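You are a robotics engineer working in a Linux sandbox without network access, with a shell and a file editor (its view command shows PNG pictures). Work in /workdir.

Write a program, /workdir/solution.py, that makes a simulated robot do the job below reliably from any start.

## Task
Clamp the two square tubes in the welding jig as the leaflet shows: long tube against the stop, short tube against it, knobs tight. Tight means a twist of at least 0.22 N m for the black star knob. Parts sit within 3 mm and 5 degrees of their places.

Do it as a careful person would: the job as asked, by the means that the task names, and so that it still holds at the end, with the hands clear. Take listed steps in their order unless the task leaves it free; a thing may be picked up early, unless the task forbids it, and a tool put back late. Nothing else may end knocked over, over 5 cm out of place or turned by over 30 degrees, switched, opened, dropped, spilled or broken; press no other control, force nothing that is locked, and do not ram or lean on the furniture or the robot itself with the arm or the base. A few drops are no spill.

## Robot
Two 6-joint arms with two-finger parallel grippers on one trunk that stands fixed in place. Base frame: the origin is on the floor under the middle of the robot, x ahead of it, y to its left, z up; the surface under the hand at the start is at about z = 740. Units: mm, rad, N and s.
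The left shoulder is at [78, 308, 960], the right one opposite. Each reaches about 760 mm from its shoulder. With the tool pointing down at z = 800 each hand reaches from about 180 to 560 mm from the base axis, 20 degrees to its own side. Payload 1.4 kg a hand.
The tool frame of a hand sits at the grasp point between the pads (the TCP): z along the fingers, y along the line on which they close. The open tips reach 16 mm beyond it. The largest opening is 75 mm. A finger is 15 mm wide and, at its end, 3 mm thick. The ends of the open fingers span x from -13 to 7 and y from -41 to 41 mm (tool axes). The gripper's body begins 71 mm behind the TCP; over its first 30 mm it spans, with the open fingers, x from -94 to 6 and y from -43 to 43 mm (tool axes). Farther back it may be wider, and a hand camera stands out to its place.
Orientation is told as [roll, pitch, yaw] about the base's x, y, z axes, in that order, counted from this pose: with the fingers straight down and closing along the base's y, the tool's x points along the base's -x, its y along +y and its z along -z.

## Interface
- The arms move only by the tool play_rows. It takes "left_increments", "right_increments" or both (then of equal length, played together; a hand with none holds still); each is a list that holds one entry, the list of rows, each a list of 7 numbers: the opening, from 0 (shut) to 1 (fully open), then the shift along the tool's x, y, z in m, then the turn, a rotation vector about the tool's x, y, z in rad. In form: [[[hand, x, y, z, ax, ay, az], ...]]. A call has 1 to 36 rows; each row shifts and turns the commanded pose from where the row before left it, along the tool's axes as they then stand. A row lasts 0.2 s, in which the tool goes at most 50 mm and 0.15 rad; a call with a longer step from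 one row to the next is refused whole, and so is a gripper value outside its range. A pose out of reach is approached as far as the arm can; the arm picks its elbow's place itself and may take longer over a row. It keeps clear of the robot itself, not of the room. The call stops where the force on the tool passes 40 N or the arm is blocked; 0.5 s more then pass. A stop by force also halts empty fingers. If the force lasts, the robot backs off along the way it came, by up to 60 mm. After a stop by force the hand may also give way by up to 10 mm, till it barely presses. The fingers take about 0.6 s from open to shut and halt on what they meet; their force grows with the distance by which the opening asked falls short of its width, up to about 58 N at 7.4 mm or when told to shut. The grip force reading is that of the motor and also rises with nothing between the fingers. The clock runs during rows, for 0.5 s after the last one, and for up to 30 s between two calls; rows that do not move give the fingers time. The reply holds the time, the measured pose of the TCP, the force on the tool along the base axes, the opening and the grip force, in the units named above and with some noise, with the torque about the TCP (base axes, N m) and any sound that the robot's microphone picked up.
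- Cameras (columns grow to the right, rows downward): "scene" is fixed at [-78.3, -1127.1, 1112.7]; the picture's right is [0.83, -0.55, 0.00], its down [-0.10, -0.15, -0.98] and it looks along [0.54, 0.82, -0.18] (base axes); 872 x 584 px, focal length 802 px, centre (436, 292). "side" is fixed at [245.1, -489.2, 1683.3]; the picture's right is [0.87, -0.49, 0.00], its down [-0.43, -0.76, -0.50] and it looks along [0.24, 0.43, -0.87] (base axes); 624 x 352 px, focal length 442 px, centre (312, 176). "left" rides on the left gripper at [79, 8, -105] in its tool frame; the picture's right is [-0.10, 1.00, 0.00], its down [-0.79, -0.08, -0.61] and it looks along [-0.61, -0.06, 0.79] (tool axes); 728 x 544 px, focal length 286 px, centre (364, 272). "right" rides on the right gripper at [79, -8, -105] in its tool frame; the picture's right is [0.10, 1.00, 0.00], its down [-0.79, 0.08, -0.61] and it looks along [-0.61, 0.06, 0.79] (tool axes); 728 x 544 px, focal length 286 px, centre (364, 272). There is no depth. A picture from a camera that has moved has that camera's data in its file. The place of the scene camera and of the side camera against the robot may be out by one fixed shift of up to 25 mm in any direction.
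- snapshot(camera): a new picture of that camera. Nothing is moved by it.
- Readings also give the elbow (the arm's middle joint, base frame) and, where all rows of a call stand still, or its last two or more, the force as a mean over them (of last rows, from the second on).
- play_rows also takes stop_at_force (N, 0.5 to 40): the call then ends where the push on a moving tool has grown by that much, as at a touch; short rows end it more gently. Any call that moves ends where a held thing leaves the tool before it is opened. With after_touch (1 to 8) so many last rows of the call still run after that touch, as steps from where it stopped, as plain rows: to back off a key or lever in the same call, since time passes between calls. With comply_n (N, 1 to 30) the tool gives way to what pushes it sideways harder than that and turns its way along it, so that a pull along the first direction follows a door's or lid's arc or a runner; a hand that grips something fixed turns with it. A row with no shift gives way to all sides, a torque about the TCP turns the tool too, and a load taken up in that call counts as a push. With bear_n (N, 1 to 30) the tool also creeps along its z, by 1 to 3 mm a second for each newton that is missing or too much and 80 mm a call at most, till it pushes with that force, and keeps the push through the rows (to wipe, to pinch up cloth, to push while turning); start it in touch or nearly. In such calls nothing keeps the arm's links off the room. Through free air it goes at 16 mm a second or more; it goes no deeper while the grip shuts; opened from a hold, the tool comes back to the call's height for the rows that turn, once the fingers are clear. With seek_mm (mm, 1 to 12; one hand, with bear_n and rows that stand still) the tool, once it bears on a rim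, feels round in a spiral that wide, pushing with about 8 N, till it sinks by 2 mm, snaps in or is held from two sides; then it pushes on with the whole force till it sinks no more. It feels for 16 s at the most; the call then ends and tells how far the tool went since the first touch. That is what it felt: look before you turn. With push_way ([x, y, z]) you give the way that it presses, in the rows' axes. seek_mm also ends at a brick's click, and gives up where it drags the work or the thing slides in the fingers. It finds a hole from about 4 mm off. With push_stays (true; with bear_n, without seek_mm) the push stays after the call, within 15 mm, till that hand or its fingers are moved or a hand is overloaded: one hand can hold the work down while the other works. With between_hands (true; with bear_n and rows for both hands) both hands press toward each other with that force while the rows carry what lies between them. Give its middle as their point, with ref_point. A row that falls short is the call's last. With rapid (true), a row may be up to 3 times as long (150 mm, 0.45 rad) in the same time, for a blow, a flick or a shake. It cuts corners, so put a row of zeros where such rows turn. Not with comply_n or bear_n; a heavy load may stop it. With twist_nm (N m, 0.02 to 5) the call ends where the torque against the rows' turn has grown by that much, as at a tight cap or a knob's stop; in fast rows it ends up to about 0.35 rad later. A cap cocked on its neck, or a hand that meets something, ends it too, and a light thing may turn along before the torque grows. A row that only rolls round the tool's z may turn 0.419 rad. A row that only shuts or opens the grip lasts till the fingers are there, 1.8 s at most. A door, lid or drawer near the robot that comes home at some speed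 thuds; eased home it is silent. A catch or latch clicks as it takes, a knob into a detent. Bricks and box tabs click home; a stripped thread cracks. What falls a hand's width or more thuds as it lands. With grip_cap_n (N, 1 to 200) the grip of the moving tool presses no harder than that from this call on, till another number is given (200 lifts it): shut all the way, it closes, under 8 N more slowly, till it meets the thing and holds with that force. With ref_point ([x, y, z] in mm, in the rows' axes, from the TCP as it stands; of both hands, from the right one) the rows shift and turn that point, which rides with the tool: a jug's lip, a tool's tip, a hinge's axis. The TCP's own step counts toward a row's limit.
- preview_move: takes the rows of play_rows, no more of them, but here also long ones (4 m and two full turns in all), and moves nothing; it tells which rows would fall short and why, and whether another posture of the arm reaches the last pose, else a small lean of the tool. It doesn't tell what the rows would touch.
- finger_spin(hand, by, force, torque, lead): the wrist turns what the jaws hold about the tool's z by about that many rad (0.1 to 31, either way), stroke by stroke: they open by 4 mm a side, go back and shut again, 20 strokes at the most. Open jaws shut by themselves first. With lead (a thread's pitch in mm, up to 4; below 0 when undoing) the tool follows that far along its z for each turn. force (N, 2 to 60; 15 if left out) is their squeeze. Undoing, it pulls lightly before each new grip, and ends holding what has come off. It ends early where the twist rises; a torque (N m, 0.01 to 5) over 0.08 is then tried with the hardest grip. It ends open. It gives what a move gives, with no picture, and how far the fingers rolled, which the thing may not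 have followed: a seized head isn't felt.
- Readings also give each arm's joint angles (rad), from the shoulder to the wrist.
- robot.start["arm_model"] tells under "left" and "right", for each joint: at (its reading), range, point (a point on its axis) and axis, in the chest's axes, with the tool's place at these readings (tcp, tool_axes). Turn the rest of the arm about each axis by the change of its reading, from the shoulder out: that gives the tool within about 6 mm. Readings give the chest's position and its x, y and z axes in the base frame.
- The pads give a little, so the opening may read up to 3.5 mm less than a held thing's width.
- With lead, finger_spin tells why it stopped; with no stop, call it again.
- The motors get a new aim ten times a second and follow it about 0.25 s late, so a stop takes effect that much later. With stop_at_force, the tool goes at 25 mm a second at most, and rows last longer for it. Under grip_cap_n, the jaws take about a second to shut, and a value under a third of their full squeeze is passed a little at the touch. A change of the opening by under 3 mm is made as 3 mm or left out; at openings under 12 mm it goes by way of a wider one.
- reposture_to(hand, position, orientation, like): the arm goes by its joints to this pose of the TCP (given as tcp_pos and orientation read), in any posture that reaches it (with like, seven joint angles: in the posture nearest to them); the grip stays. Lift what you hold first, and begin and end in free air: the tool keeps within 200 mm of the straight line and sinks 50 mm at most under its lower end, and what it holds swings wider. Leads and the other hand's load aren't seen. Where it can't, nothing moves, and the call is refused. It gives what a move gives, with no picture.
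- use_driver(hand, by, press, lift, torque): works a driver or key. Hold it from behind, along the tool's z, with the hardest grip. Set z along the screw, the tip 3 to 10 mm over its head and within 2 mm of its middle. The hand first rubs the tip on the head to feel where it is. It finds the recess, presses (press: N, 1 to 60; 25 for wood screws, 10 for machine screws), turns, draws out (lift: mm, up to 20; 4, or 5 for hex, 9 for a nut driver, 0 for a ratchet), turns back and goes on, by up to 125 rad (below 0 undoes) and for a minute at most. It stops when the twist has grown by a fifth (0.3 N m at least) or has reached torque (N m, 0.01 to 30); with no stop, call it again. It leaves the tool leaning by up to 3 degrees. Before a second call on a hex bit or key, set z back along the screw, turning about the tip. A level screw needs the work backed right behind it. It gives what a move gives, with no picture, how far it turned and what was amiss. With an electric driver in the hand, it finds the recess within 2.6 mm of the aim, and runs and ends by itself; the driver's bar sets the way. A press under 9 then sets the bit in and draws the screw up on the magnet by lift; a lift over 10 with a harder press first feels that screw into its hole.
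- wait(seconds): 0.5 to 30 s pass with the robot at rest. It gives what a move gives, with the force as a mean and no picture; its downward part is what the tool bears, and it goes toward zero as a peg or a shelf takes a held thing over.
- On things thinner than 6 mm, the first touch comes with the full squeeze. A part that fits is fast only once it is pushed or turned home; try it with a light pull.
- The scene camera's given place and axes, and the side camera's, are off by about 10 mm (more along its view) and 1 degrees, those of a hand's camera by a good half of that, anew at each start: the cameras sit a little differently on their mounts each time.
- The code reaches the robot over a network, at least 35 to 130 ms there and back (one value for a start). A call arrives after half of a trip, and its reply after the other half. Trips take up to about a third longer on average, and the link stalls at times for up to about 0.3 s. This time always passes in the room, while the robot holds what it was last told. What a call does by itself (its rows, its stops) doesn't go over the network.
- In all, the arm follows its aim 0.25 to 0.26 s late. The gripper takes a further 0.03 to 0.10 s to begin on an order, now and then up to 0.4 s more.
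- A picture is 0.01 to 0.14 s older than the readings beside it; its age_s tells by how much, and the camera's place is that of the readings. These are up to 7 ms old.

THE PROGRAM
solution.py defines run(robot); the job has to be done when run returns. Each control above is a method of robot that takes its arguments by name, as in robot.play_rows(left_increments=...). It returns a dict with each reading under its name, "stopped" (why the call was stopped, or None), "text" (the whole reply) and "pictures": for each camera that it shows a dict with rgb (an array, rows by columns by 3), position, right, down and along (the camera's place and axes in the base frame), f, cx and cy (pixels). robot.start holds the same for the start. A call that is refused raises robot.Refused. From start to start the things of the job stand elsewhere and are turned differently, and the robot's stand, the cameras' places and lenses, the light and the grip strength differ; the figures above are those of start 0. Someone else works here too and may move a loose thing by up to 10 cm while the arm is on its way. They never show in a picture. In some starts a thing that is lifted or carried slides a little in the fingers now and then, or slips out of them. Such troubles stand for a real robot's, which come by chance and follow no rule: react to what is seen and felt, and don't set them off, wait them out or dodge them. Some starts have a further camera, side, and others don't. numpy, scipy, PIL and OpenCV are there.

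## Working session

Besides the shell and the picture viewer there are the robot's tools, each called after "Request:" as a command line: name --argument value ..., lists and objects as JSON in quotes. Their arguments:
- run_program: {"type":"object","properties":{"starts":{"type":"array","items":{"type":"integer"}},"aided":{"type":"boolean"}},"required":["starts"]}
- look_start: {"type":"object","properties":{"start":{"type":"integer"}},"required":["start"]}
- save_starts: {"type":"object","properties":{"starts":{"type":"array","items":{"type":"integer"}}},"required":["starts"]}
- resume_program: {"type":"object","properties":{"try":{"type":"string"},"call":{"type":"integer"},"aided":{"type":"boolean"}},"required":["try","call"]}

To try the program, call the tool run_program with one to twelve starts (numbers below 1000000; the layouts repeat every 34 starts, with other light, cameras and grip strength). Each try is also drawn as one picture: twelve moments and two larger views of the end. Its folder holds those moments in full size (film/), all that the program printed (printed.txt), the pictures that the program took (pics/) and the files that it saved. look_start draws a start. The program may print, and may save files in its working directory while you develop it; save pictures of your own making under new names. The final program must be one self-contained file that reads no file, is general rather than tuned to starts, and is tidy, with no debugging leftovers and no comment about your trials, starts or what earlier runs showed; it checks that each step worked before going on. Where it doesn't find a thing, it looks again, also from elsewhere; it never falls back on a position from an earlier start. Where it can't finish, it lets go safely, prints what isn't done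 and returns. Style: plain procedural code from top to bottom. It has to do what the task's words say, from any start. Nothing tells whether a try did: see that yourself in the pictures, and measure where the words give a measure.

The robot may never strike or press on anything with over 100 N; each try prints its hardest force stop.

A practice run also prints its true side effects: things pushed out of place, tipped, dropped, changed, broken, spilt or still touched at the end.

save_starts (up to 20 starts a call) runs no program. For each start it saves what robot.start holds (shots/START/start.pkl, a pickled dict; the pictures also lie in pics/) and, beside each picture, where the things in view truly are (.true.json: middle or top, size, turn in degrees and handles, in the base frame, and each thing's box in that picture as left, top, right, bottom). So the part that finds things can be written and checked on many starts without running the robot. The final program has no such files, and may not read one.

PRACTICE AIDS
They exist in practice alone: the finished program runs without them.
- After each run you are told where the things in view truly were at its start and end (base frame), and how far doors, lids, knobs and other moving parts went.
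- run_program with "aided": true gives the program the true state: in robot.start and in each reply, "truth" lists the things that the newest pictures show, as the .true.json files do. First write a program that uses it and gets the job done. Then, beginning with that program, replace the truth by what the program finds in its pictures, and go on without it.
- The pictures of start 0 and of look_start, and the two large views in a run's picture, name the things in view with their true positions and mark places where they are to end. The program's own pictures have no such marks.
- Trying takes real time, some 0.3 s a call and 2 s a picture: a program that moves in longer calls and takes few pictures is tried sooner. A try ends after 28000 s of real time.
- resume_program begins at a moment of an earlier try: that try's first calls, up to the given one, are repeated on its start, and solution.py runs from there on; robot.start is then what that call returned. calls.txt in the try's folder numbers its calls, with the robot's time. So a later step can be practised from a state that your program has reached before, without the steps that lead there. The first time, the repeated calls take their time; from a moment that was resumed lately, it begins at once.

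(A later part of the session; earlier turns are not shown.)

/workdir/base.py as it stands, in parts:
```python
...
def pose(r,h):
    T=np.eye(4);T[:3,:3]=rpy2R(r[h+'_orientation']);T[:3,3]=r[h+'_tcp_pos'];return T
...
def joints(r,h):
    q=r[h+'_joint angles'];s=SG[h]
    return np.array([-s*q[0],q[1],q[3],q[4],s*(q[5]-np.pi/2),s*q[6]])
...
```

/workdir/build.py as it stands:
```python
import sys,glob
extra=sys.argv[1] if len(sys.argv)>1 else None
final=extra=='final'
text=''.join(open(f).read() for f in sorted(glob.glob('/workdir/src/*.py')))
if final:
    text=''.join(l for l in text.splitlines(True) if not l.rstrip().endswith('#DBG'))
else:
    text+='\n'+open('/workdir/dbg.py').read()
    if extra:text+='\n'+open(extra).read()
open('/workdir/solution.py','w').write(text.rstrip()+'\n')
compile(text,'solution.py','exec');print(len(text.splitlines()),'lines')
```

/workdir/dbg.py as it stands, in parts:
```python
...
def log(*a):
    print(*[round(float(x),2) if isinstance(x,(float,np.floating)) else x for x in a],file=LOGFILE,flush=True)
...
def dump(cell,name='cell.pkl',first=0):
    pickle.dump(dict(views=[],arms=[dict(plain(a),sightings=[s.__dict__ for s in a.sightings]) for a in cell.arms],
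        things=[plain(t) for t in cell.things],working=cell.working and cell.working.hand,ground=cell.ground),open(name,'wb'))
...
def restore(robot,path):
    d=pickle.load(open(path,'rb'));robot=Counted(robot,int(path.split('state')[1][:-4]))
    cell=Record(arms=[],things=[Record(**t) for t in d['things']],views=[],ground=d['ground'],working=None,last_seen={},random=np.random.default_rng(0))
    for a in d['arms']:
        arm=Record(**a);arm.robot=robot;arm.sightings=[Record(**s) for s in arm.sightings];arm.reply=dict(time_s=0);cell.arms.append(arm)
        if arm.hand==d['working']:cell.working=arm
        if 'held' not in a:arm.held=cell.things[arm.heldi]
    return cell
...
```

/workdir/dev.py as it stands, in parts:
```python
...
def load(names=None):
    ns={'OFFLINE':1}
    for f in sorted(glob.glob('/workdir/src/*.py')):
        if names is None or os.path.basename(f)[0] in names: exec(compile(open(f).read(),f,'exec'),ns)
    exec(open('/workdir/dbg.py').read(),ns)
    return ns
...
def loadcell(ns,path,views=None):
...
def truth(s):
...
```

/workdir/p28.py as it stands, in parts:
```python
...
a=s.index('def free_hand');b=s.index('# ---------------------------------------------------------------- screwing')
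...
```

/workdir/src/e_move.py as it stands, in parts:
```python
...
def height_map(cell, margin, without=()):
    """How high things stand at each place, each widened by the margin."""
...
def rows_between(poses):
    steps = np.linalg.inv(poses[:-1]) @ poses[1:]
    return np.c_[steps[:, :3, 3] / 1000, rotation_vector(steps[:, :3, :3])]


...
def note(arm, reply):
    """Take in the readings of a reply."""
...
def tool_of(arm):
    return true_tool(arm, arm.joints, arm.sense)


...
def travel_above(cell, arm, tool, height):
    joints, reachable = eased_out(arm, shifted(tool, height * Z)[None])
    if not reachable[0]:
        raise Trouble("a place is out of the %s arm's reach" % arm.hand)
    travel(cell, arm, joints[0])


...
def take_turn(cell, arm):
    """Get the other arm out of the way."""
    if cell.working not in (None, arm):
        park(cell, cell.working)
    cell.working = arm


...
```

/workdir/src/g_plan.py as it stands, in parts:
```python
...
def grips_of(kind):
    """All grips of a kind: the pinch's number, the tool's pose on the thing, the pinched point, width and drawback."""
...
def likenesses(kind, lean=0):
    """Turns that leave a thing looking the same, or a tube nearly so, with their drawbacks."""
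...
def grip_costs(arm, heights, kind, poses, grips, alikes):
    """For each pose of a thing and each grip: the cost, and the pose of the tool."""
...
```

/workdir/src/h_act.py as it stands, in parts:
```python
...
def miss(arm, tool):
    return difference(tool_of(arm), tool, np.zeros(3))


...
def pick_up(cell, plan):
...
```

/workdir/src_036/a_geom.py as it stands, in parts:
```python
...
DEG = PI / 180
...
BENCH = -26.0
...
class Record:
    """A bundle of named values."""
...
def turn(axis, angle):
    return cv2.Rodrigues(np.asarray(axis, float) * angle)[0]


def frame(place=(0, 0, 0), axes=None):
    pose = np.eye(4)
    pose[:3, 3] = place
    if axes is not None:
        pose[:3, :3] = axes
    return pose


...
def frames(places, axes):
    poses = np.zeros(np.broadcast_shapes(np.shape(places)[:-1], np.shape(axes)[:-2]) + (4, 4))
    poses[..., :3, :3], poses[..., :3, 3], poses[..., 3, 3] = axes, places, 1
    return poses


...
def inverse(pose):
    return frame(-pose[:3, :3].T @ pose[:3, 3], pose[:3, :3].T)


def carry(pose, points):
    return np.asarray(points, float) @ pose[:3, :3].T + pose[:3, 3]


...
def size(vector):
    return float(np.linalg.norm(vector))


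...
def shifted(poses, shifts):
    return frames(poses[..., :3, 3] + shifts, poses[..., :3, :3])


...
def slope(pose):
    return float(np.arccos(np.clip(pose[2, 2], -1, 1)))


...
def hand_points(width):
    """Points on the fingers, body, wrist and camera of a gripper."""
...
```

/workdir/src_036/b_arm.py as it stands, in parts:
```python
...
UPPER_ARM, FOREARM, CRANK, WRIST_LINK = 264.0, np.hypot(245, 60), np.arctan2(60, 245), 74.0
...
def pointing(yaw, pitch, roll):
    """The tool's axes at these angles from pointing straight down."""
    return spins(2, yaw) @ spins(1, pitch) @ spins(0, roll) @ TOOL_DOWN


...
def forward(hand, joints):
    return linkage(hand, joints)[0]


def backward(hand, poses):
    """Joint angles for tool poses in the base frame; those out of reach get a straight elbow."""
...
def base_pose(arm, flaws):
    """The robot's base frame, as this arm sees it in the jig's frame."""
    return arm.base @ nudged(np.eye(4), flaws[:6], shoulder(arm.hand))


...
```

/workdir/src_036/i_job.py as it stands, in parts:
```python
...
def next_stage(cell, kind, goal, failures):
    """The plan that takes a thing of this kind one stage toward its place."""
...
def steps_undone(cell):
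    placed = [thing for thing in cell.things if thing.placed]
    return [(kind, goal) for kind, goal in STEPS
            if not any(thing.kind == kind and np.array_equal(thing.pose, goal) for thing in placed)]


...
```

```bash
cd /workdir && cat src/b_arm.py; sed -n 1,400p src/a_geom.py | grep -n "stop" 
```

```text
# ---------------------------------------------------------------- the arms' kinematics

SIDE = {"left": 1, "right": -1}
TOOL_DOWN = np.diag([-1.0, 1.0, -1.0])
WRIST_TO_TCP = np.array([44, 0, 166.3])
LENS = np.array([79.2, 0, -105])
UPPER_ARM, FOREARM, CRANK, WRIST_LINK = 264.0, np.hypot(245, 60), np.arctan2(60, 245), 74.0
JOINT_LOW = np.array([-2.2, -0.9, CRANK + 0.36, -1.49, -1.49, -2.01])
JOINT_HIGH = np.array([2.2, 2.0, 2.75, 1.49, 1.49, 2.01])
FRICTION_LAG = np.array([2, 6, 1, 3, 4, 3]) * 1e-3
BEAM = SHAPES["beam"].corners
HAND_HULL = np.vstack([rectangle(-94, 7, -52, 52, -52), rectangle(-94, 7, -52, 52, -101),
                       rectangle(73, 97, -20, 20, -101), rectangle(73, 97, -20, 20, -125),
                       rectangle(-84, -4, -40, 40, -160), rectangle(-8, 6, -40, 40, 16)])

# How an arm differs from its readings: base (6), joint zeros (5), sag (4), play (6), camera (6).
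USUAL_FLAWS = np.r_[np.zeros(11), np.array([0.04, 0.04, 0.36, 0.8, -0.09, -0.02, 0, -0.02, -0.045, -0.05]) * DEG,
                    np.zeros(6)]
FLAW_SPREADS = np.r_[60, 60, 20, np.array([1.2, 1.2, 10, 2, 2, 2.5, 2.5, 3, 0.03, 0.04, 0.2, 0.3]) * DEG,
                     np.full(6, 0.03 * DEG), 5, 5, 5, np.full(3, 0.6 * DEG)]


def shoulder(hand):
    return np.array([60.0, 300.0 * SIDE[hand], 960.0])


def pointing(yaw, pitch, roll):
    """The tool's axes at these angles from pointing straight down."""
    return spins(2, yaw) @ spins(1, pitch) @ spins(0, roll) @ TOOL_DOWN


def linkage(hand, joints):
    """The tool's pose in the base frame, and a point on and the direction of each joint's axis."""
    axes = spins(2, joints[..., 0])
    place = shoulder(hand) + 0 * axes[..., 0]
    pivots, directions = [place], [axes[..., 2]]
    links = [(20, 0, 0), (0, 0, UPPER_ARM), (245, 0, 60), (0, 0, -WRIST_LINK), (0, 0, 0)]
    for joint, (link, axis, zero) in enumerate(zip(links, (1, 1, 1, 0, 2), (0, PI / 2, PI / 2, 0, 0)), 1):
        place = place + axes @ np.array(link, float)
        pivots.append(place)
        directions.append(axes[..., axis])
        axes = axes @ spins(axis, joints[..., joint] - zero)
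    axes = axes @ TOOL_DOWN
    return frames(place + axes @ WRIST_TO_TCP, axes), np.stack(pivots, -2), np.stack(directions, -2)


def forward(hand, joints):
    return linkage(hand, joints)[0]


def backward(hand, poses):
    """Joint angles for tool poses in the base frame; those out of reach get a straight elbow."""
    wrist = poses[..., :3, 3] - poses[..., :3, :3] @ WRIST_TO_TCP - shoulder(hand)
    swing = np.arctan2(wrist[..., 1], wrist[..., 0])
    rest = spins(2, -swing) @ poses[..., :3, :3] @ TOOL_DOWN
    pitch = np.arctan2(rest[..., 0, 2], rest[..., 2, 2])
    out = np.hypot(wrist[..., 0], wrist[..., 1]) + WRIST_LINK * np.sin(pitch) - 20
    up = wrist[..., 2] + WRIST_LINK * np.cos(pitch)
    bend = np.arccos(np.clip((out ** 2 + up ** 2 - UPPER_ARM ** 2 - FOREARM ** 2) / (2 * UPPER_ARM * FOREARM), -1, 1))
    lift = np.arctan2(out, up) - np.arctan2(FOREARM * np.sin(bend), UPPER_ARM + FOREARM * np.cos(bend))
    return np.stack([swing, lift, bend + CRANK, pitch + PI - lift - bend - CRANK,
                     np.arcsin(np.clip(-rest[..., 1, 2], -1, 1)), np.arctan2(rest[..., 1, 0], rest[..., 1, 1])], -1)


def gravity_torques(hand, joints):
    """What the arm's own weight puts on each joint, in N m."""
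    tool, pivots, directions = linkage(hand, joints)
    wrist, along = pivots[..., 4, :], tool[..., :3, 2]
    masses = [(1.4, pivots[..., 1:3, :].mean(-2)), (1.0, pivots[..., 2:4, :].mean(-2)), (0.45, wrist),
              (0.35, wrist + 25 * along), (0.7, wrist + 80 * along)]
    torques = np.zeros(joints.shape)
    for carriers, (mass, middle) in enumerate(masses, 2):
        moments = np.cross(middle[..., None, :] - pivots, -9.81e-3 * mass * Z)
        torques[..., :carriers] += np.sum(moments * directions, -1)[..., :carriers]
    return torques


def joint_errors(hand, flaws, joints, sense):
    sag = gravity_torques(hand, joints) * np.r_[0, flaws[11:15], 0]
    return np.r_[0, flaws[6:11]] + sag + flaws[15:21] * sense


def base_pose(arm, flaws):
    """The robot's base frame, as this arm sees it in the jig's frame."""
    return arm.base @ nudged(np.eye(4), flaws[:6], shoulder(arm.hand))


def to_shoulder(arm, place):
    """The level way from a place to the arm's shoulder."""
    return (carry(arm.base, shoulder(arm.hand)) - place) * [1, 1, 0]


def true_tool(arm, joints, sense=0, flaws=None):
    """Where the tool really is at these readings."""
    flaws = arm.flaws if flaws is None else flaws
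    return base_pose(arm, flaws) @ forward(arm.hand, joints + joint_errors(arm.hand, flaws, joints, sense))


def solve(arm, poses):
    """The readings at which the tool really has these poses, and which of them can be reached."""
    bent = backward(arm.hand, inverse(base_pose(arm, arm.flaws)) @ poses)
    joints, near = bent.copy(), (spare_travel(bent).min(-1) > -0.2) & (bent[..., 2] > CRANK + 0.1)
    for _ in range(2):
        joints[near] = bent[near] - joint_errors(arm.hand, arm.flaws, joints[near], 0)
    return joints, near & (spare_travel(joints).min(-1) > 0)


def spare_travel(joints):
    return np.minimum(joints - JOINT_LOW, JOINT_HIGH - joints)


def distance_to_link(points, start, end):
    link, offsets = (end - start)[..., None, :], points - start[..., None, :]
    shares = np.clip(np.sum(offsets * link, -1) / np.sum(link * link, -1), 0, 1)
    return np.linalg.norm(offsets - shares[..., None] * link, axis=-1)


def body_gap(hand, joints):
    """How far the hand stays from the robot's beam, from the arms' feet and from its own upper arm."""
    tool, pivots, _ = linkage(hand, joints)
    points, foot = carry_all(tool, HAND_HULL), shoulder("left")
    beam = np.linalg.norm(points - np.clip(points, BEAM.min(0), BEAM.max(0)), axis=-1) - 8
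    feet = distance_to_link(np.abs(points), foot - 90 * Z, foot) - 75
    return np.min([beam, feet, distance_to_link(points, pivots[:, 1], pivots[:, 2]) - 65], axis=(0, 2))


def orthonormal(columns):
    left, _, right = np.linalg.svd(np.transpose(columns))
    return left @ right


def camera_mount(hand, flaws=np.zeros(27)):
    side = SIDE[hand]
    axes = orthonormal([[-0.0975 * side, 0.9952, 0], [-0.787, -0.077 * side, -0.6121],
                        [-0.6092, -0.0596 * side, 0.7908]])
    return frame(LENS + 7.8 * side * Y + flaws[21:24], turn(flaws[24:27], 1) @ axes)


def joints_read(hand, reply):
    angles, side = reply[hand + "_joint angles"], SIDE[hand]
    return np.array([-side * angles[0], angles[1], angles[3], angles[4], side * (angles[5] - PI / 2), side * angles[6]])


def refined(hand, joints, pose):
    """The coarse joint readings, brought into line with a finer reading of the tool's pose."""
    tool, pivots, directions = linkage(hand, joints)
    rates = np.r_[np.cross(directions, tool[:3, 3] - pivots).T, 200 * directions.T]
    change = difference(pose, tool, np.zeros(3)) * [1, 1, 1, 200, 200, 200]
    return joints + np.linalg.solve(rates.T @ rates + 30 ** 2 * np.eye(6), rates.T @ change)


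199:def stop_shape():
265:          "cradle": cradle_shape(), "stop": stop_shape(), "knob": knob_shape(),
271:SHAPES["stop"].core = np.vstack([circle(6, z, count=4) for z in (8, 26)])
```

```bash
cd /workdir && sed -n 150,317p src/a_geom.py; sed -n 215,235p runs/039_start130/calls.txt | cut -c1-200; ls runs/039_start130/pics | sed -n 60,80p; ls runs/039_start130/film
```

```text
    edges = []
    for i, side in enumerate(sides):
        edges += [edge_points(low[i], next_low[i], -up, side, step),
                  edge_points(high[i], next_high[i], up, side, step),
                  edge_points(low[i], high[i], sides[i - 1], side, step)]
    return np.vstack(edges)


def solid(corners):
    """A convex body: its corners and the planes that bound it."""
    hull = ConvexHull(corners)
    planes = np.unique(hull.equations.round(4), axis=0)
    return Record(corners=hull.points[hull.vertices], planes=planes)


def block(x0, x1, y0, y1, z0, z1):
    return solid(np.vstack([rectangle(x0, x1, y0, y1, z0), rectangle(x0, x1, y0, y1, z1)]))


def shape(lofts, marks=(), solids=None, step=2.5):
    """A rigid thing made of lofts; solids stand in for them where they aren't convex."""
    edges = np.vstack([loft_edges(low, high, step) for low, high in lofts] + list(marks))
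    bend = np.sum(edges[:, 6:9] * edges[:, 9:12], axis=1)
    solids = solids or [solid(np.vstack(loft)) for loft in lofts]
    corners = np.vstack([body.corners for body in solids])
    low, high = corners.min(0), corners.max(0)
    # Within the outline a sharp edge shows, a marking unless it is seen edge-on, and a soft edge never.
    least_facing = np.select([bend < 0.85, bend > 0.99999], [0, 0.33], np.inf)
    return Record(edges=edges, least_facing=least_facing, solids=solids, corners=corners,
                  bounds=[block(*np.c_[low, high].ravel())], middle=(low + high) / 2, radius=size(high - low) / 2,
                  longest=(high - low).argmax())


def profile(points, x):
    return np.array([[x, y, z] for y, z in points], float)


def pin_lofts():
    return [(circle(7.8, -14.5), circle(7.8, 0)), (circle(6.3, -PIN), circle(7.8, -14.5))]


def cradle_shape():
    wall = [(13.1, 8), (13.1, 20.4), (14.8, 24), (19, 24), (19, 0)]
    outline = wall[::-1] + [(-y, z) for y, z in wall]
    solids = [block(-11, 11, -19, 19, 0, 8), solid(np.vstack(sum(pin_lofts(), ())))]
    solids += [solid([[x, side * y, z] for y, z in wall + [(13.1, 0)] for x in (-11, 11)]) for side in (-1, 1)]
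    return shape([(profile(outline, -11), profile(outline, 11)), *pin_lofts()], solids=solids, step=2)


def stop_shape():
    body = (circle(11.5, 0), circle(11.5, 34))
    return shape([body, *pin_lofts()], solids=[solid(np.vstack(body)), solid(np.vstack(sum(pin_lofts(), ())))])


def knob_shape():
    radii = 16.2 + 1.5 * np.cos(np.arange(36) * PI / 3)
    star = circle(1, 0, count=36) * radii[:, None]
    under, over = star + 14 * Z, star + np.outer(np.minimum(43 - radii, 28), Z)
    hub = (circle(10, 0), circle(10, 14))
    solids = [solid(np.vstack(hub)), solid(np.vstack([circle(14.5, 14, count=12), circle(14.5, 28, count=12)]))]
    solids += [solid(np.vstack([ring[(lobe + np.array([-1, 0, 1, 17, 18, 19])) % 36] for ring in (under, over)]))
               for lobe in (0, 6, 12)]
    marks = [marking(circle(4.1, 28, count=12), Z), marking(circle(4.6, 0, count=12), -Z), marking(circle(15, 28), Z)]
    return shape([(under, over), hub], marks, solids)


def tube_shape(length):
    square = np.array([(-1, -1), (1, -1), (1, 1), (-1, 1)])
    bores = [marking(profile(10.9 * square, end * length / 2), end * X) for end in (-1, 1)]
    return shape([(profile(12.5 * square, -length / 2), profile(12.5 * square, length / 2))], bores, step=3)


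def bridge_shape():
    outline = [(-72, 0), (-64.5, 0), (-64.5, 33), (64.5, 33), (64.5, 0), (72, 0), (72, 41), (-72, 41)]
    solids = [block(-11, 11, -72, 72, 33, 41), block(-11, 11, -72, -64.5, 0, 33), block(-11, 11, 64.5, 72, 0, 33)]
    marks = [marking(circle(4.6, z, (0, y), 16), normal, 2) for y in (-45, 45) for z, normal in ((41, Z), (33, -Z))]
    return shape([(profile(outline, -11), profile(outline, 11))], marks, solids, step=3)


def slab_shape(depth, width):
    low, high = (rectangle(-depth / 2, depth / 2, -width / 2, width / 2, z) for z in (0, SLAB))
    return shape([], [marking(high, Z, 8)], [solid(np.vstack([low, high]))])


HOLES = np.array([[x, y, 0.0] for x in (-50, 0, 50) for y in (-100, -50, 0, 50, 100)])
RINGS = [(50, 50), (50, -50), (0, 0), (-50, 0), (50, 100)]
STUDS = [(-25, 45), (-25, -45)]
STUD_TOP = 55.0


def plate_shape():
    slab = (rectangle(-85, 85, -135, 135, -12), rectangle(-85, 85, -135, 135, 0))
    marks = [marking(circle(8.15, 0, hole, 16), Z) for hole in HOLES]
    marks += [marking(circle(12.6, 0, ring, 16), Z, 5) for ring in RINGS]
    marks.append(marking(rectangle(-82.4, -71.9, -131, 131, 0), Z, 6))
    solids = [block(-85, 85, -135, 135, BENCH, 0)]
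    solids += [solid(np.vstack([circle(4.6, z, stud, 8) for z in (0, STUD_TOP)])) for stud in STUDS]
    plate = shape([slab], marks, solids, step=8)
    on_top = plate.edges[:, 2] > -0.1
    plate.edges, plate.least_facing = plate.edges[on_top], plate.least_facing[on_top]
    return plate


def leaflet_shape():
    """The room behind the plate in which the leaflet leans, as a flight of steps."""
    steps = [block(235 + 25 * k, 600, -255, min(222 + 10 * k, 260), BENCH, BENCH + 40 * (k + 1)) for k in range(8)]
    return shape([], [marking(rectangle(235, 600, -255, 222, BENCH), Z, 500)], steps)


def beam_shape():
    """The robot's beam that carries both arms, in the base frame."""
    return shape([tuple(rectangle(-150, 159, -430, 430, z) for z in (800, 872))], step=500)


SHAPES = {"plate": plate_shape(), "board": slab_shape(280, 240), "rack": slab_shape(240, 160),
          "cradle": cradle_shape(), "stop": stop_shape(), "knob": knob_shape(),
          "long tube": tube_shape(200), "short tube": tube_shape(120), "bridge": bridge_shape(),
          "leaflet": leaflet_shape(), "beam": beam_shape()}

# Points well within each part, at which its colour is read.
SHAPES["cradle"].core = np.vstack([profile([(0, 3), (-16, 6), (16, 6), (-16, 17), (16, 17)], x) for x in (-6, 6)])
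SHAPES["stop"].core = np.vstack([circle(6, z, count=4) for z in (8, 26)])
SHAPES["knob"].core = circle(10, 20, count=8)
SHAPES["bridge"].core = np.outer(np.arange(-60, 61, 15), Y) + 37 * Z
SHAPES["long tube"].core = np.outer(np.arange(-80, 81, 20), X)
SHAPES["short tube"].core = np.outer(np.arange(-40, 41, 10), X)

# Sections of a finger: z, x of its far edge, and its thickness.
FINGER = [(16, -8, 3), (-10, -30, 7.5), (-30, -50, 15.5), (-44, -78, 21.5), (-52, -94, 25), (-66, -94, 25)]
FINGER_FRONT = 6.0
FULL_OPENING = 75.0


def finger_sections(width, side):
    inner = side * width / 2
    return [rectangle(far, FINGER_FRONT, inner, inner + side * thick, z) for z, far, thick in FINGER]


def hand_solids(width):
    """Fingers and body of a gripper in its tool frame."""
    solids = [block(-94, 7, -52, 52, -101, -63)]
    for side in (-1, 1):
        sections = finger_sections(width, side)
        solids += [solid(np.vstack(pair)) for pair in zip(sections, sections[1:])]
    return solids


def surface(corners, step):
    """Points on the faces of a body with eight corners, given as two rings of four."""
    counts = [int(np.ceil(size(corners[k] - corners[0]) / step)) + 1 for k in (1, 3, 4)]
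    grid = np.stack(np.meshgrid(*[np.linspace(0, 1, count) for count in counts]), -1).reshape(-1, 3)
    u, v, w = grid[np.any((grid == 0) | (grid == 1), axis=1)].T
    ring = np.c_[(1 - u) * (1 - v), u * (1 - v), u * v, (1 - u) * v]
    return np.c_[ring * (1 - w[:, None]), ring * w[:, None]] @ corners


@functools.lru_cache
def hand_points(width):
    """Points on the fingers, body, wrist and camera of a gripper."""
    boxes = [(-94, 7, -52, 52, -101, -66), (-84, -4, -40, 40, -200, -101), (73, 97, -20, 20, -125, -101)]
    points = [surface(np.vstack([rectangle(*box[:4], z) for z in box[4:]]), 20) for box in boxes]
    for side in (-1, 1):
        sections = finger_sections(width, side)
        points += [surface(np.vstack(pair), step) for pair, step in
                   zip(zip(sections, sections[1:]), (6, 8, 12, 16, 20))]
    return np.unique(np.vstack(points).round(1), axis=0)


215 370.2 s play_rows
216 371.4 s play_rows
217 372.5 s play_rows
218 374.7 s play_rows
219 374.8 s snapshot
220 380.1 s play_rows
221 380.2 s snapshot
222 381.8 s play_rows
223 383.5 s play_rows
224 384.7 s play_rows
225 385.8 s play_rows
226 387.2 s play_rows
227 388.6 s play_rows
228 390.0 s play_rows
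229 391.8 s play_rows
230 394.0 s play_rows
231 394.1 s snapshot
232 399.1 s play_rows
233 399.1 s snapshot
234 401.7 s play_rows
235 401.8 s snapshot
067_right.png
071_left.json
071_left.png
074_left.json
074_left.png
076_left.json
076_left.png
079_left.json
079_left.png
081_left.json
081_left.png
084_left.json
084_left.png
086_left.json
086_left.png
089_left.json
089_left.png
091_left.json
091_left.png
094_left.json
094_left.png
00_0s.png
01_26s.png
02_56s.png
03_87s.png
04_115s.png
05_144s.png
06_209s.png
07_258s.png
08_323s.png
09_425s.png
10_534s.png
11_651s.png
```

```bash
cd /workdir && cat > x8.py <<'EOF'
def run(robot):
    for path,last in CASES:
        cell=restore(robot,path)
        if all(size(forward(a.hand,a.joints)[:3,3]-robot.start[a.hand+'_tcp_pos'])<3 for a in cell.arms):break
    else:raise Exception('no state')
    note(cell.working,robot.start)
    global set_fingers,glide
    sf,gl=set_fingers,glide
    def set_fingers(arm,o):
        robot.snapshot(camera=arm.hand);sf(arm,o);robot.snapshot(camera=arm.hand)
    def glide(arm,*a,**k):
        r=gl(arm,*a,**k);robot.snapshot(camera=arm.hand);return r
    kind,goal=steps_undone(cell)[0]
    try:
        plan=next_stage(cell,kind,goal,[]);log(plan.tool,plan.grip)
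        pick_up(cell,plan)
    except Trouble as t:print('TROUBLE',t)
    finally:dump(cell)
CASES=[('/workdir/runs/039_start130/state219.pkl',5)]
EOF
python3 build.py x8.py
```

```text
2195 lines
```

Request:
resume_program --try "039_start130" --call 219

```text
start 130: the program ran to its end; ended at 391 s after 19 calls; force stops 0; side effects: none; picture: runs/040_start130/film.png
truly, at the start (base frame, mm): fixture plate middle [540.0, 30.0, 781.0], turned -90.0 degrees; blue tube cradle middle [438.0, 436.0, 760.0], turned 89.0 degrees; blue tube cradle middle [440.0, 250.0, 762.0], turned -90.0 degrees; blue tube cradle middle [520.0, 330.0, 762.0], turned -90.0 degrees; blue tube cradle middle [520.0, 250.0, 762.0], turned -90.0 degrees; orange end stop middle [792.0, 288.0, 765.0], turned 2.0 degrees; long square tube middle [673.0, -258.0, 765.0], turned 43.0 degrees; short square tube middle [546.0, -261.0, 770.0], turned -90.0 degrees; red clamp bridge middle [481.0, -260.0, 778.0], turned -90.0 degrees; black star knob middle [378.0, -179.0, 772.0], turned -117.0 degrees; black star knob middle [390.0, -356.0, 772.0], turned 38.0 degrees; locator rack middle [520.0, 290.0, 749.0], turned -90.0 degrees; tube board middle [501.0, -261.0, 749.0], turned -90.0 degrees
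truly, at the end (base frame, mm): fixture plate middle [540.0, 30.0, 781.0], turned -90.0 degrees; blue tube cradle middle [590.0, 80.0, 770.0], turned 90.0 degrees; blue tube cradle middle [490.0, 30.0, 770.0], turned 0.0 degrees; blue tube cradle middle [540.0, 30.0, 770.0], turned 180.0 degrees; blue tube cradle middle [590.0, -20.0, 770.0], turned -90.0 degrees; orange end stop middle [862.0, 276.0, 752.0], turned -112.0 degrees; long square tube middle [673.0, -258.0, 765.0], turned 43.0 degrees; short square tube middle [546.0, -261.0, 770.0], turned -90.0 degrees; red clamp bridge middle [481.0, -260.0, 778.0], turned -90.0 degrees; black star knob middle [378.0, -179.0, 772.0], turned -117.0 degrees; black star knob middle [390.0, -356.0, 772.0], turned 38.0 degrees; locator rack middle [520.0, 290.0, 749.0], turned -90.0 degrees; leaflet middle [905.0, 20.0, 873.0], turned -82.0 degrees; tube board middle [501.0, -261.0, 749.0], turned -90.0 degrees
TROUBLE the stop slipped out of the fingers
```

```bash
cd /workdir && cat runs/040_start130/log.txt; ls runs/040_start130/pics; python3 - <<'EOF'
import cv2,glob,numpy as np
fs=sorted(glob.glob('runs/040_start130/pics/*left.png'))
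print(fs)
ims=[cv2.imread(f)[170:470,200:530] for f in fs[-8:]]
ims=[cv2.resize(i,None,fx=1.3,fy=1.3) for i in ims]
while len(ims)%4:ims.append(0*ims[0])
cv2.imwrite('o.png',np.vstack([np.hstack(ims[i:i+4]) for i in range(0,len(ims),4)]))
EOF
```

```text
stop left 12.77 direct 23.0 no 2 tilt [-56.04  15.29] [251.22 258.23 -10.45] 0.65
[[ -0.39   0.37   0.85 237.29]
 [  0.4    0.89  -0.2  261.61]
 [ -0.83   0.26  -0.49  26.45]
 [  0.     0.     0.     1.  ]] [[ 0.    0.56 -0.83 23.87]
 [ 1.    0.    0.    0.  ]
 [ 0.   -0.83 -0.56 29.78]
 [ 0.    0.    0.    1.  ]]
  refit stop 0.79 116 [-1.89 -1.5  -0.62 -0.64  0.    0.37]
  at grip [ 0.28 -1.08  1.37 -0.05  0.02 -0.14] [ 0.5 -0.5  0.2] slant 16.76
  closed [ 2.12 -0.51 -2.98 -0.16 -0.38 -0.15] 21.1 [-0.3  0.   0.3] 60.0
  stopped: stopped in row 4 (left hand): the held thing left the tool; the commanded pose is now the measured one []
255_left.json
255_left.png
258_left.json
258_left.png
260_left.json
260_left.png
262_left.json
262_left.png
264_left.json
264_left.png
266_left.json
266_left.png
268_left.json
268_left.png
270_left.json
270_left.png
271_left.json
271_left.png
273_left.json
273_left.png
275_left.json
275_left.png
['runs/040_start130/pics/255_left.png', 'runs/040_start130/pics/258_left.png', 'runs/040_start130/pics/260_left.png', 'runs/040_start130/pics/262_left.png', 'runs/040_start130/pics/264_left.png', 'runs/040_start130/pics/266_left.png', 'runs/040_start130/pics/268_left.png', 'runs/040_start130/pics/270_left.png', 'runs/040_start130/pics/271_left.png', 'runs/040_start130/pics/273_left.png', 'runs/040_start130/pics/275_left.png']
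```

View /workdir/o.png

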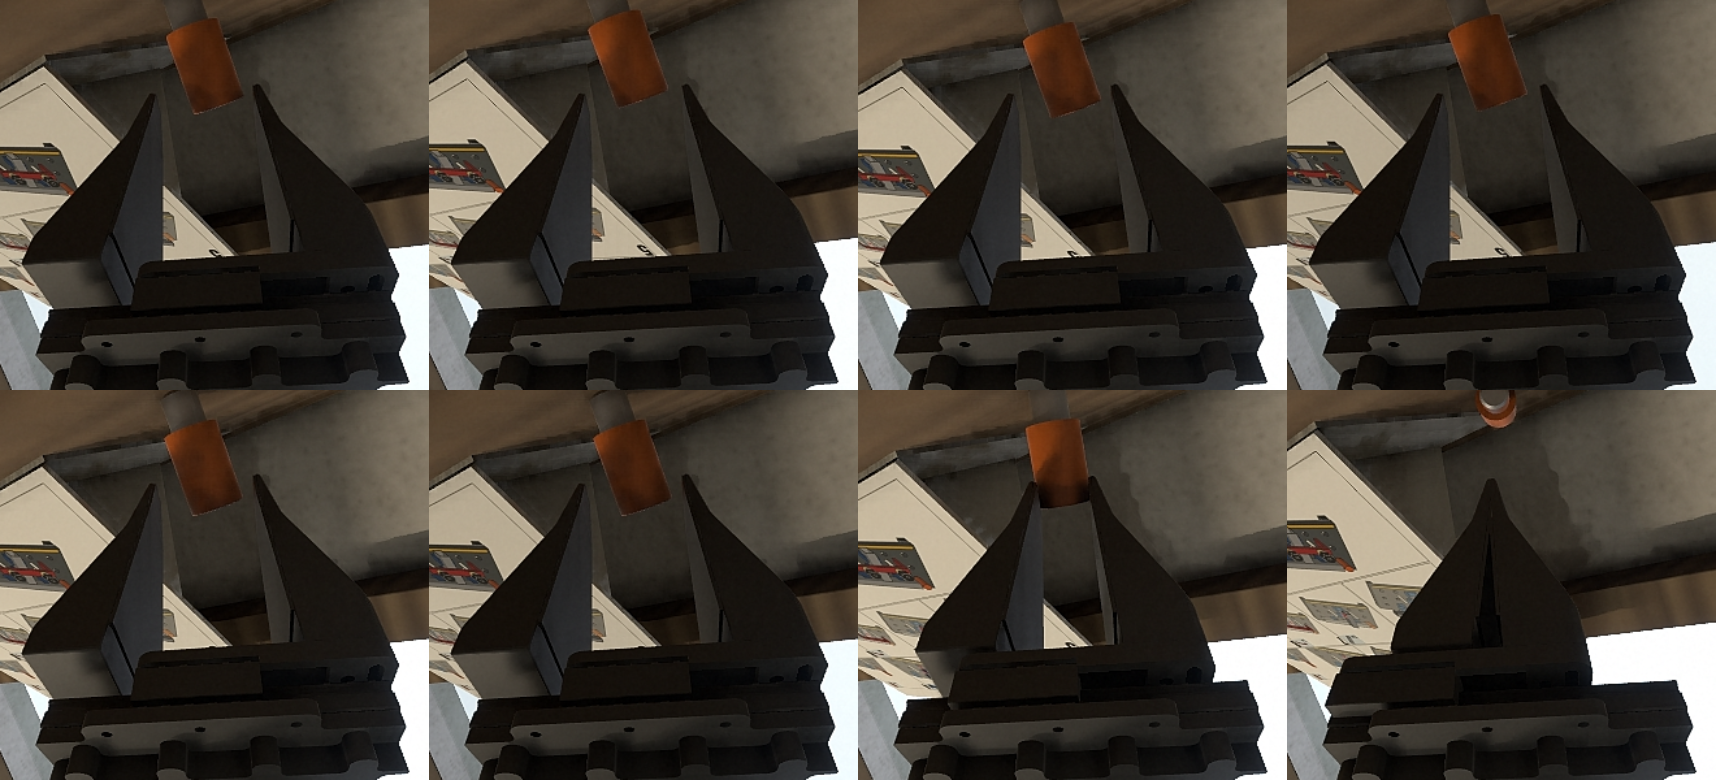

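```bash
cd /workdir && cat dev.py | head -60; cat t15.py | head -40; grep -h "^stop" runs/0[23]*/log.txt | awk '$3>5' | head -40
```

```text
import glob,pickle,sys,os
def load(names=None):
    ns={'OFFLINE':1}
    for f in sorted(glob.glob('/workdir/src/*.py')):
        if names is None or os.path.basename(f)[0] in names: exec(compile(open(f).read(),f,'exec'),ns)
    exec(open('/workdir/dbg.py').read(),ns)
    return ns
def overlay(ns,view,items,half=None,centre=None,k=4,gamma=.7,others=()):
    import numpy as np,cv2
    im=np.clip(255*(np.maximum(view.image[...,::-1],0)/255.)**gamma,0,255).astype(np.uint8)
    o=np.zeros(2)
    if half:
        c=ns['project'](view,np.array([centre]))[0][0].round().astype(int);c=np.clip(c,-half,[728+half,544+half]);o=c-half
        im=cv2.warpAffine(im,np.float32([[1,0,-o[0]],[0,1,-o[1]]]),(2*half,2*half))
    im=cv2.resize(im,None,fx=k,fy=k,interpolation=cv2.INTER_CUBIC)
    for model,pose in items:
        e=ns['visible_edges'](view,model,pose,others)
        for u in ns['project'](view,ns['carry'](pose,e[:,:3]))[0]:
            cv2.circle(im,tuple((((u-o+.5)*k-.5)*4).round().astype(int).tolist()),4 if k>=2 else 2,(0,255,0),-1,cv2.LINE_AA,2)
    return im

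def loadcell(ns,path,views=None):
    views=path.endswith('cell.pkl') if views is None else views
    import numpy as np,cv2
    R=ns['Record'];d=pickle.load(open(path,'rb'))
    cell=R(arms=[R(hand=a['hand'],base=a['base'],flaws=a['flaws'],sightings=[R(**s) for s in a['sightings']],held=None,width=75,opening=75,sense=np.zeros(6)) for a in d['arms']],things=[R(**t) for t in d['things']],views=[],ground=-26.,working=None,last_seen={},random=np.random.default_rng(0))
    vp=os.path.dirname(path)+'/views.pkl'
    if views and os.path.exists(vp):
        f=open(vp,'rb')
        while f.peek(1):d['views'].append(pickle.load(f))
    for v in d['views']:
        v=dict(v);im=cv2.imdecode(v.pop('jpg'),1);m=cv2.imdecode(v.pop('mask'),0)>0
        v['held']=[R(kind=k,pose=p,halo=1.5) for k,p in v['held']];v['hand']=[R(corners=c,planes=p) for c,p in v.pop('solids')]
        cell.views.append(R(image=im,clear=m,arm=cell.arms[v['h']=='right'],**v))
    return cell
def recal(ns,cell):
    for v in cell.views:
        v.tool=ns['true_tool'](v.arm,v.joints,v.sense);v.camera=v.tool@ns['camera_mount'](v.arm.hand,v.arm.flaws)
def show(v,g=.7):
    import numpy as np
    return np.clip(255*(v.image[...,::-1]/255.)**g,0,255).astype(np.uint8)
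def truth(s):
    import numpy as np
    from truth import things
    T=things(s%34);pl=np.array([t for t in T if 'plate' in t['name']][0]['centre']);pl[2]=766;out=[]
    for t in T:
        n=t['name'];k='long tube' if 'long' in n else 'short tube' if 'short' in n else n.split()[-1]
        if k not in('leaflet','plate') and not any(o[0]==k and np.linalg.norm(o[1]+pl-t['centre'])<6 for o in out):out.append((k,np.array(t['centre'])-pl,t['yaw'],t['tilt']))
    return out
from dev import *
ns=load();globals().update(ns)
def ready(path):
    if os.path.exists(f'{path}/things.pkl'):
        c=loadcell(ns,f'{path}/cell.pkl')
        if os.path.exists(f'{path}/flaws.pkl'):
            for arm,f in zip(c.arms,pickle.load(open(f'{path}/flaws.pkl','rb'))):arm.flaws=f
        c.things=[Record(**t) for t in pickle.load(open(f'{path}/things.pkl','rb'))]
    else:c=loadcell(ns,min(glob.glob(f'{path}/state*.pkl'),key=lambda f:int(f.split('state')[-1][:-4])))
    for t in c.things[2:]:t.pose=grounded(c,t.kind,t.pose)
    return c
if __name__=='__main__':
  for path in sys.argv[1:]:
    c=ready(path);print(path)
    for kind,goal in STEPS:
        t0=time.time();entry=shifted(goal,-TUBE_GAPS.get(kind,0)*goal[:3,0])
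        plans=[plan_transfer(c,t,entry,[]) for t in c.things if t.kind==kind and not t.placed]
        p=min(plans,key=lambda p:p.cost)
        if time.time()-t0>5 or p.cost>4:print('  %-10s'%kind,'%.1fs'%(time.time()-t0),np.array([q.cost for q in plans]),p.arm.hand,'direct' if p.direct else 'VIA','w',p.width,'tilt %.0f lean %.0f'%(np.arcsin(p.tool[2,0])/DEG,np.arcsin(p.tool[2,1])/DEG),'slope %.0f'%(slope(p.thing.pose)/DEG),p.thing.pose[:3,3],flush=True)
        p.thing.pose=goal;p.thing.placed=True
        if kind=='knob':
            q=plan_strokes(c,p.thing,goal)
            if q.cost>2:print('   strokes',q.cost,q.arm.hand,q.start,q.end)
stop left 8.53 VIA 23 tilt [-21.83   0.02] [141.1  300.51 -14.4 ] 90.17
stop left 9.82 VIA 23 no 1 tilt [-42.48  -0.17] [138.79 298.54 -14.51] 89.52
stop left 9.83 VIA 23 no 1 tilt [-42.66  -0.27] [138.89 312.82 -14.51] 89.34
stop left 9.6 VIA 23 no 1 tilt [-42.66  -0.27] [138.89 312.82 -14.51] 89.34
stop left 8.49 VIA 23 no 0 tilt [-21.94   0.52] [140.77 299.39 -14.47] 90.06
stop left 9.1 VIA 23.0 no 0 tilt [-34.1   -2.12] [141.14 280.48 -14.51] 89.87
stop left 12.77 direct 23.0 no 2 tilt [-56.04  15.29] [251.22 258.23 -10.45] 0.65
```

```bash
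cd /workdir && grep -l "^stop" runs/*/log.txt | xargs grep -H "^stop" | awk '{n=split($1,a,"start"); s=a[2]+0; if (s%34==28 || s%34==0 || s%34==18) print}' | cut -c1-150; cat > t60.py <<'EOF'
from dev import *
ns=load();globals().update(ns)
c=loadcell(ns,sys.argv[1]);kind=sys.argv[2]
thing=[t for t in c.things if t.kind==kind and not t.placed][0]
grips=grips_of(kind);print(thing.pose[:3,3],slope(thing.pose)/DEG)
for arm in c.arms:
  for lean in (0,8,-8,16,-16,22,-22,27,-27):
    room=6
    axes=turn(X,lean*DEG)
    leans = frames(grips.pinches - (grips.pinches + abs(lean) / 10 * Z) @ axes.T, axes)
    varied = Record(tools=grips.tools @ leans, widths=grips.widths + abs(lean) // 4,drawbacks=grips.drawbacks*0)
    new,tried=grip_costs(arm,height_map(c,4,[thing]),kind,thing.pose[None],varied,likenesses(kind))
    for n in np.unique(grips.numbers):
      for d in np.unique(grips.pinches[:,2]):
        m=(grips.numbers==n)&(grips.pinches[:,2]==d)
        if m.any() and np.isfinite(new[0,m].min()):
            k=np.nonzero(m)[0][new[0,m].argmin()]
            print(arm.hand,'lean',lean,'no',n,'depth',16-d,'cost %.2f'%new[0,k],'count',np.isfinite(new[0,m]).sum(),'tilt',np.arcsin(tried[0,k,2,:2])/DEG)
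EOF
python3 t60.py runs/039_start130/state219.pkl stop
```

```text
runs/026_start18/log.txt:stop left 1.84 direct 23 tilt [-47.95   0.38] [234.26 257.69 -10.64] 0.38
runs/031_start102/log.txt:stop left 2.83 direct 23 no 0 tilt [-51.88   0.19] [215.82 261.42 -10.37] 0.22
runs/038_start120/log.txt:stop left 1.85 direct 23.0 no 0 tilt [-47.81   0.03] [234.17 258.55  -9.98] 0.2
runs/039_start130/log.txt:stop left 12.77 direct 23.0 no 2 tilt [-56.04  15.29] [251.22 258.23 -10.45] 0.65
runs/039_start136/log.txt:stop left 2.67 direct 23.0 no 0 tilt [-51.81   0.09] [214.01 261.47 -10.55] 0.21
runs/040_start130/log.txt:stop left 12.77 direct 23.0 no 2 tilt [-56.04  15.29] [251.22 258.23 -10.45] 0.65
[251.22 258.23 -10.45] 0.6542789322951074
left lean -22 no 2 depth 3.0 cost 7.17 count 1 tilt [-56.21  12.61]
left lean -27 no 2 depth 6.0 cost 3.90 count 1 tilt [-56.04  15.29]
left lean -27 no 2 depth 3.0 cost 3.00 count 1 tilt [-56.04  15.29]
```

```bash
cd /workdir && python3 - <<'EOF'
import glob,os,re,collections
d=collections.defaultdict(list)
for p in sorted(glob.glob('runs/*_start*')):
    r,s=re.match(r'runs/(\d+)_start(\d+)',p).groups()
    if not os.path.exists(p+'/log.txt'):continue
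    L=open(p+'/log.txt').read()
    if ' ready ' not in L:continue
    n=L.count(' step t')
    if n==0:continue
    pr=open(p+'/printed.txt').read() if os.path.exists(p+'/printed.txt') else ''
    d[int(s)%34].append('%s/%s:%d%s'%(r,s,n,'!' if 'Not done' in pr else ''))
for k in range(34):print(k,d[k])
EOF
python3 - <<'EOF'
import sys;sys.path.insert(0,'/workdir')
import os;os.chdir('/workdir')
from dev import *
import numpy as np
np.set_printoptions(suppress=True,precision=0)
for s in range(34):
    T=truth(s)
    print(s,[(k,p,round(t)) for k,p,y,t in T if k=='stop'])
EOF
```

```text
0 ['031/102:5!', '039/136:10']
1 ['031/103:10', '039/137:10']
2 ['031/104:10']
3 ['031/105:10']
4 ['031/106:10']
5 ['031/107:10']
6 ['031/108:10']
7 ['031/109:10']
8 ['036/110:3!']
9 ['036/111:10']
10 ['036/112:10']
11 ['036/113:10']
12 ['036/114:10']
13 ['036/115:10']
14 ['036/116:9!', '038/150:10']
15 ['036/117:12', '038/151:10']
16 ['036/118:10']
17 ['036/119:10']
18 ['038/120:10']
19 ['038/121:10']
20 ['038/122:10']
21 ['038/123:10']
22 ['038/124:10']
23 ['038/125:10']
24 ['038/126:10']
25 ['038/127:10']
26 ['039/128:10']
27 ['039/129:10']
28 ['039/130:4!']
29 ['039/131:10']
30 ['039/132:10']
31 ['039/133:10']
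32 ['031/100:10', '039/134:10']
33 ['031/101:10', '039/135:10']
0 [('stop', array([214., 262.,  -1.]), 0)]
1 [('stop', array([ 60., 260.,   1.]), 0)]
2 [('stop', array([ 60., 260.,   1.]), 0)]
3 [('stop', array([225., 272.,  -1.]), 0)]
4 [('stop', array([216., 257.,  -1.]), 0)]
5 [('stop', array([147., 300., -15.]), 90)]
6 [('stop', array([148., 313., -15.]), 90)]
7 [('stop', array([ 60., 260.,   1.]), 0)]
8 [('stop', array([214., 266.,  -1.]), 0)]
9 [('stop', array([ 60., 260.,   1.]), 0)]
10 [('stop', array([150., 299., -15.]), 90)]
11 [('stop', array([ 60., 260.,   1.]), 0)]
12 [('stop', array([ 60., 260.,   1.]), 0)]
13 [('stop', array([ 60., 260.,   1.]), 0)]
14 [('stop', array([ 60., 260.,   1.]), 0)]
15 [('stop', array([ 60., 260.,   1.]), 0)]
16 [('stop', array([ 60., 260.,   1.]), 0)]
17 [('stop', array([ 51., 398.,  -1.]), 0)]
18 [('stop', array([234., 258.,  -1.]), 0)]
19 [('stop', array([ 60., 260.,   1.]), 0)]
20 [('stop', array([ 60., 260.,   1.]), 0)]
21 [('stop', array([ 60., 260.,   1.]), 0)]
22 [('stop', array([ 60., 260.,   1.]), 0)]
23 [('stop', array([150., 280., -14.]), 90)]
24 [('stop', array([ 60., 260.,   1.]), 0)]
25 [('stop', array([206., 295.,  -1.]), 0)]
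26 [('stop', array([151., 355.,  -1.]), 0)]
27 [('stop', array([ 60., 260.,   1.]), 0)]
28 [('stop', array([252., 258.,  -1.]), 0)]
29 [('stop', array([ 15., 381.,  -1.]), 0)]
30 [('stop', array([ 60., 260.,   1.]), 0)]
31 [('stop', array([ 60., 260.,   1.]), 0)]
32 [('stop', array([186., 319.,  -1.]), 0)]
33 [('stop', array([156., 297.,  -1.]), 0)]
```

```bash
cd /workdir && ls runs | tr '\n' ' '; echo; cat runs/*_start28/printed.txt runs/*_start62/printed.txt 2>/dev/null | head -20; grep -H "stop" runs/*_start28/log.txt runs/*_start62/log.txt | head
```

```text
026_start10 026_start12 026_start14 026_start16 026_start18 026_start19 026_start20 026_start21 026_start23 026_start7 027_start23 028_start16 028_start21 028_start25 028_start26 028_start27 028_start29 028_start31 028_start32 028_start33 028_start64 029_start33 030_start32 031_start100 031_start101 031_start102 031_start103 031_start104 031_start105 031_start106 031_start107 031_start108 031_start109 032_start102 033_start102 034_start102 035_start108 036_start110 036_start111 036_start112 036_start113 036_start114 036_start115 036_start116 036_start117 036_start118 036_start119 037_start110 038_start120 038_start121 038_start122 038_start123 038_start124 038_start125 038_start126 038_start127 038_start150 038_start151 039_start128 039_start129 039_start130 039_start131 039_start132 039_start133 039_start134 039_start135 039_start136 039_start137 040_start130 grep: runs/*_start28/log.txt: No such file or directory
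grep: runs/*_start62/log.txt: No such file or directory
```

View /workdir/runs/039_start130/film/00_0s.png

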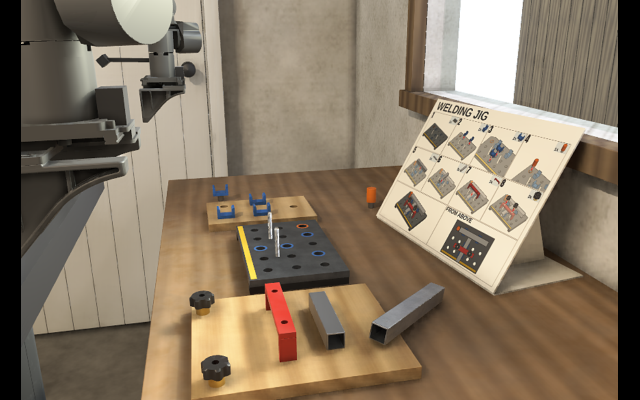

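```bash
cd /workdir && cat > x9.py <<'EOF'
def run(robot):
    cell=restore(robot,'/workdir/runs/039_start130/state219.pkl')
    note(cell.working,robot.start)
    arm=cell.arms[0];take_turn(cell,arm)
    for j in robot.start.get('arm_model',{}).get('left',{}).get('joints',[]):log(j)
    # reach limit: high in the air
    yaw=0.15
    tool=frame([180,330,130],pointing(yaw,-66*DEG,0))
    travel_above(cell,arm,tool,0)
    log('start',arm.joints,arm.joints[2]-CRANK)
    for k in range(16):
        tool=shifted(tool,6*np.array([np.cos(yaw),np.sin(yaw),0]))
        aim=inverse(base_pose(arm,arm.flaws))@tool
        aim=shifted(arm.aim,6*np.array([np.cos(yaw),np.sin(yaw),0]))
        steps=rows_between(np.array([arm.aim,aim,aim,aim]));arm.aim=aim
        r=note(arm,arm.robot.play_rows(left_increments=[np.c_[np.ones(3),steps].tolist()]))
        log(k,'cmd bend',backward('left',aim)[2]-CRANK,'bend',arm.joints[2]-CRANK,r['left_tcp_pos'],aim[:3,3],r['stopped'],[l for l in r['text'].split('\n') if 'short' in l])
    arm.aim=forward('left',arm.joints)
    # camera's touch on the bench
    for tilt in (75,85):
      tool=frame([200,420,80],pointing(0.25,-tilt*DEG,0))
      travel_above(cell,arm,tool,0)
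      for z in np.arange(80,0,-3.):
        t=frame([200,420,z],tool[:3,:3]);glide(arm,t,0.1,free=False)
        cam=carry(tool_of(arm),hand_points(75))[:,2].min()-BENCH
        log(tilt,z,miss(arm,t)*[1,1,1,57,57,57],arm.force,'model gap',cam)
        if miss(arm,t)[2]>7 or arm.force[2]>14:break
      glide(arm,tool)
    robot.snapshot(camera='scene')
EOF
python3 build.py x9.py; python3 - <<'EOF'
import pickle,glob
d=pickle.load(open(sorted(glob.glob('/workdir/shots/*/start.pkl'))[0],'rb'))
print(d['arm_model']['left'])
EOF
```

```text
2205 lines
{'at': [-0.42638, 0.09721, 0.0, 1.76959, 1.272, 1.58877, -0.42569], 'range': [[-2.58309, 3.01942], [-1.53589, 2.05949], [0.0, 0.0], [0.03491, 3.05433], [-1.53589, 1.53589], [0.03491, 3.10669], [-2.05949, 2.05949]], 'point': [[60.0, 300.0, -40.9], [78.2, 308.2, 0.0], [78.2, 308.2, 0.0], [101.6, 318.8, 262.8], [330.9, 423.0, 248.7], [367.0, 439.5, 174.8], [330.9, 423.7, 139.4]], 'axis': [[0.0, 0.0, -1.0], [-0.4136, 0.9105, 0.0], [0.0, 0.0, 0.0], [-0.4136, 0.9105, 0.0], [-0.4136, 0.9105, 0.0], [0.9105, 0.4136, 0.0027], [0.0049, -0.0175, 0.9998]], 'slides': [False, False, False, False, False, False, False], 'tcp': [286.2, 426.0, 8.6], 'tool_axes': [[-1.0, -0.0008, 0.0049], [-0.0008, 0.9998, 0.0175], [-0.0049, 0.0175, -0.9998]]}
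```

Request:
resume_program --try "039_start130" --call 219

```text
start 130: the program ran to its end; ended at 436 s after 50 calls; force stops 0; side effects: none; picture: runs/041_start130/film.png
truly, at the start (base frame, mm): fixture plate middle [540.0, 30.0, 781.0], turned -90.0 degrees; blue tube cradle middle [438.0, 436.0, 760.0], turned 89.0 degrees; blue tube cradle middle [440.0, 250.0, 762.0], turned -90.0 degrees; blue tube cradle middle [520.0, 330.0, 762.0], turned -90.0 degrees; blue tube cradle middle [520.0, 250.0, 762.0], turned -90.0 degrees; orange end stop middle [792.0, 288.0, 765.0], turned 2.0 degrees; long square tube middle [673.0, -258.0, 765.0], turned 43.0 degrees; short square tube middle [546.0, -261.0, 770.0], turned -90.0 degrees; red clamp bridge middle [481.0, -260.0, 778.0], turned -90.0 degrees; black star knob middle [378.0, -179.0, 772.0], turned -117.0 degrees; black star knob middle [390.0, -356.0, 772.0], turned 38.0 degrees; locator rack middle [520.0, 290.0, 749.0], turned -90.0 degrees; tube board middle [501.0, -261.0, 749.0], turned -90.0 degrees
truly, at the end (base frame, mm): fixture plate middle [540.0, 30.0, 781.0], turned -90.0 degrees; blue tube cradle middle [590.0, 80.0, 770.0], turned 90.0 degrees; blue tube cradle middle [490.0, 30.0, 770.0], turned 0.0 degrees; blue tube cradle middle [540.0, 30.0, 770.0], turned 180.0 degrees; blue tube cradle middle [590.0, -20.0, 770.0], turned -90.0 degrees; orange end stop middle [792.0, 288.0, 765.0], turned 2.0 degrees; long square tube middle [673.0, -258.0, 765.0], turned 43.0 degrees; short square tube middle [546.0, -261.0, 770.0], turned -90.0 degrees; red clamp bridge middle [481.0, -260.0, 778.0], turned -90.0 degrees; black star knob middle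 [378.0, -179.0, 772.0], turned -117.0 degrees; black star knob middle [390.0, -356.0, 772.0], turned 38.0 degrees; locator rack middle [520.0, 290.0, 749.0], turned -90.0 degrees; tube board middle [501.0, -261.0, 749.0], turned -90.0 degrees
```

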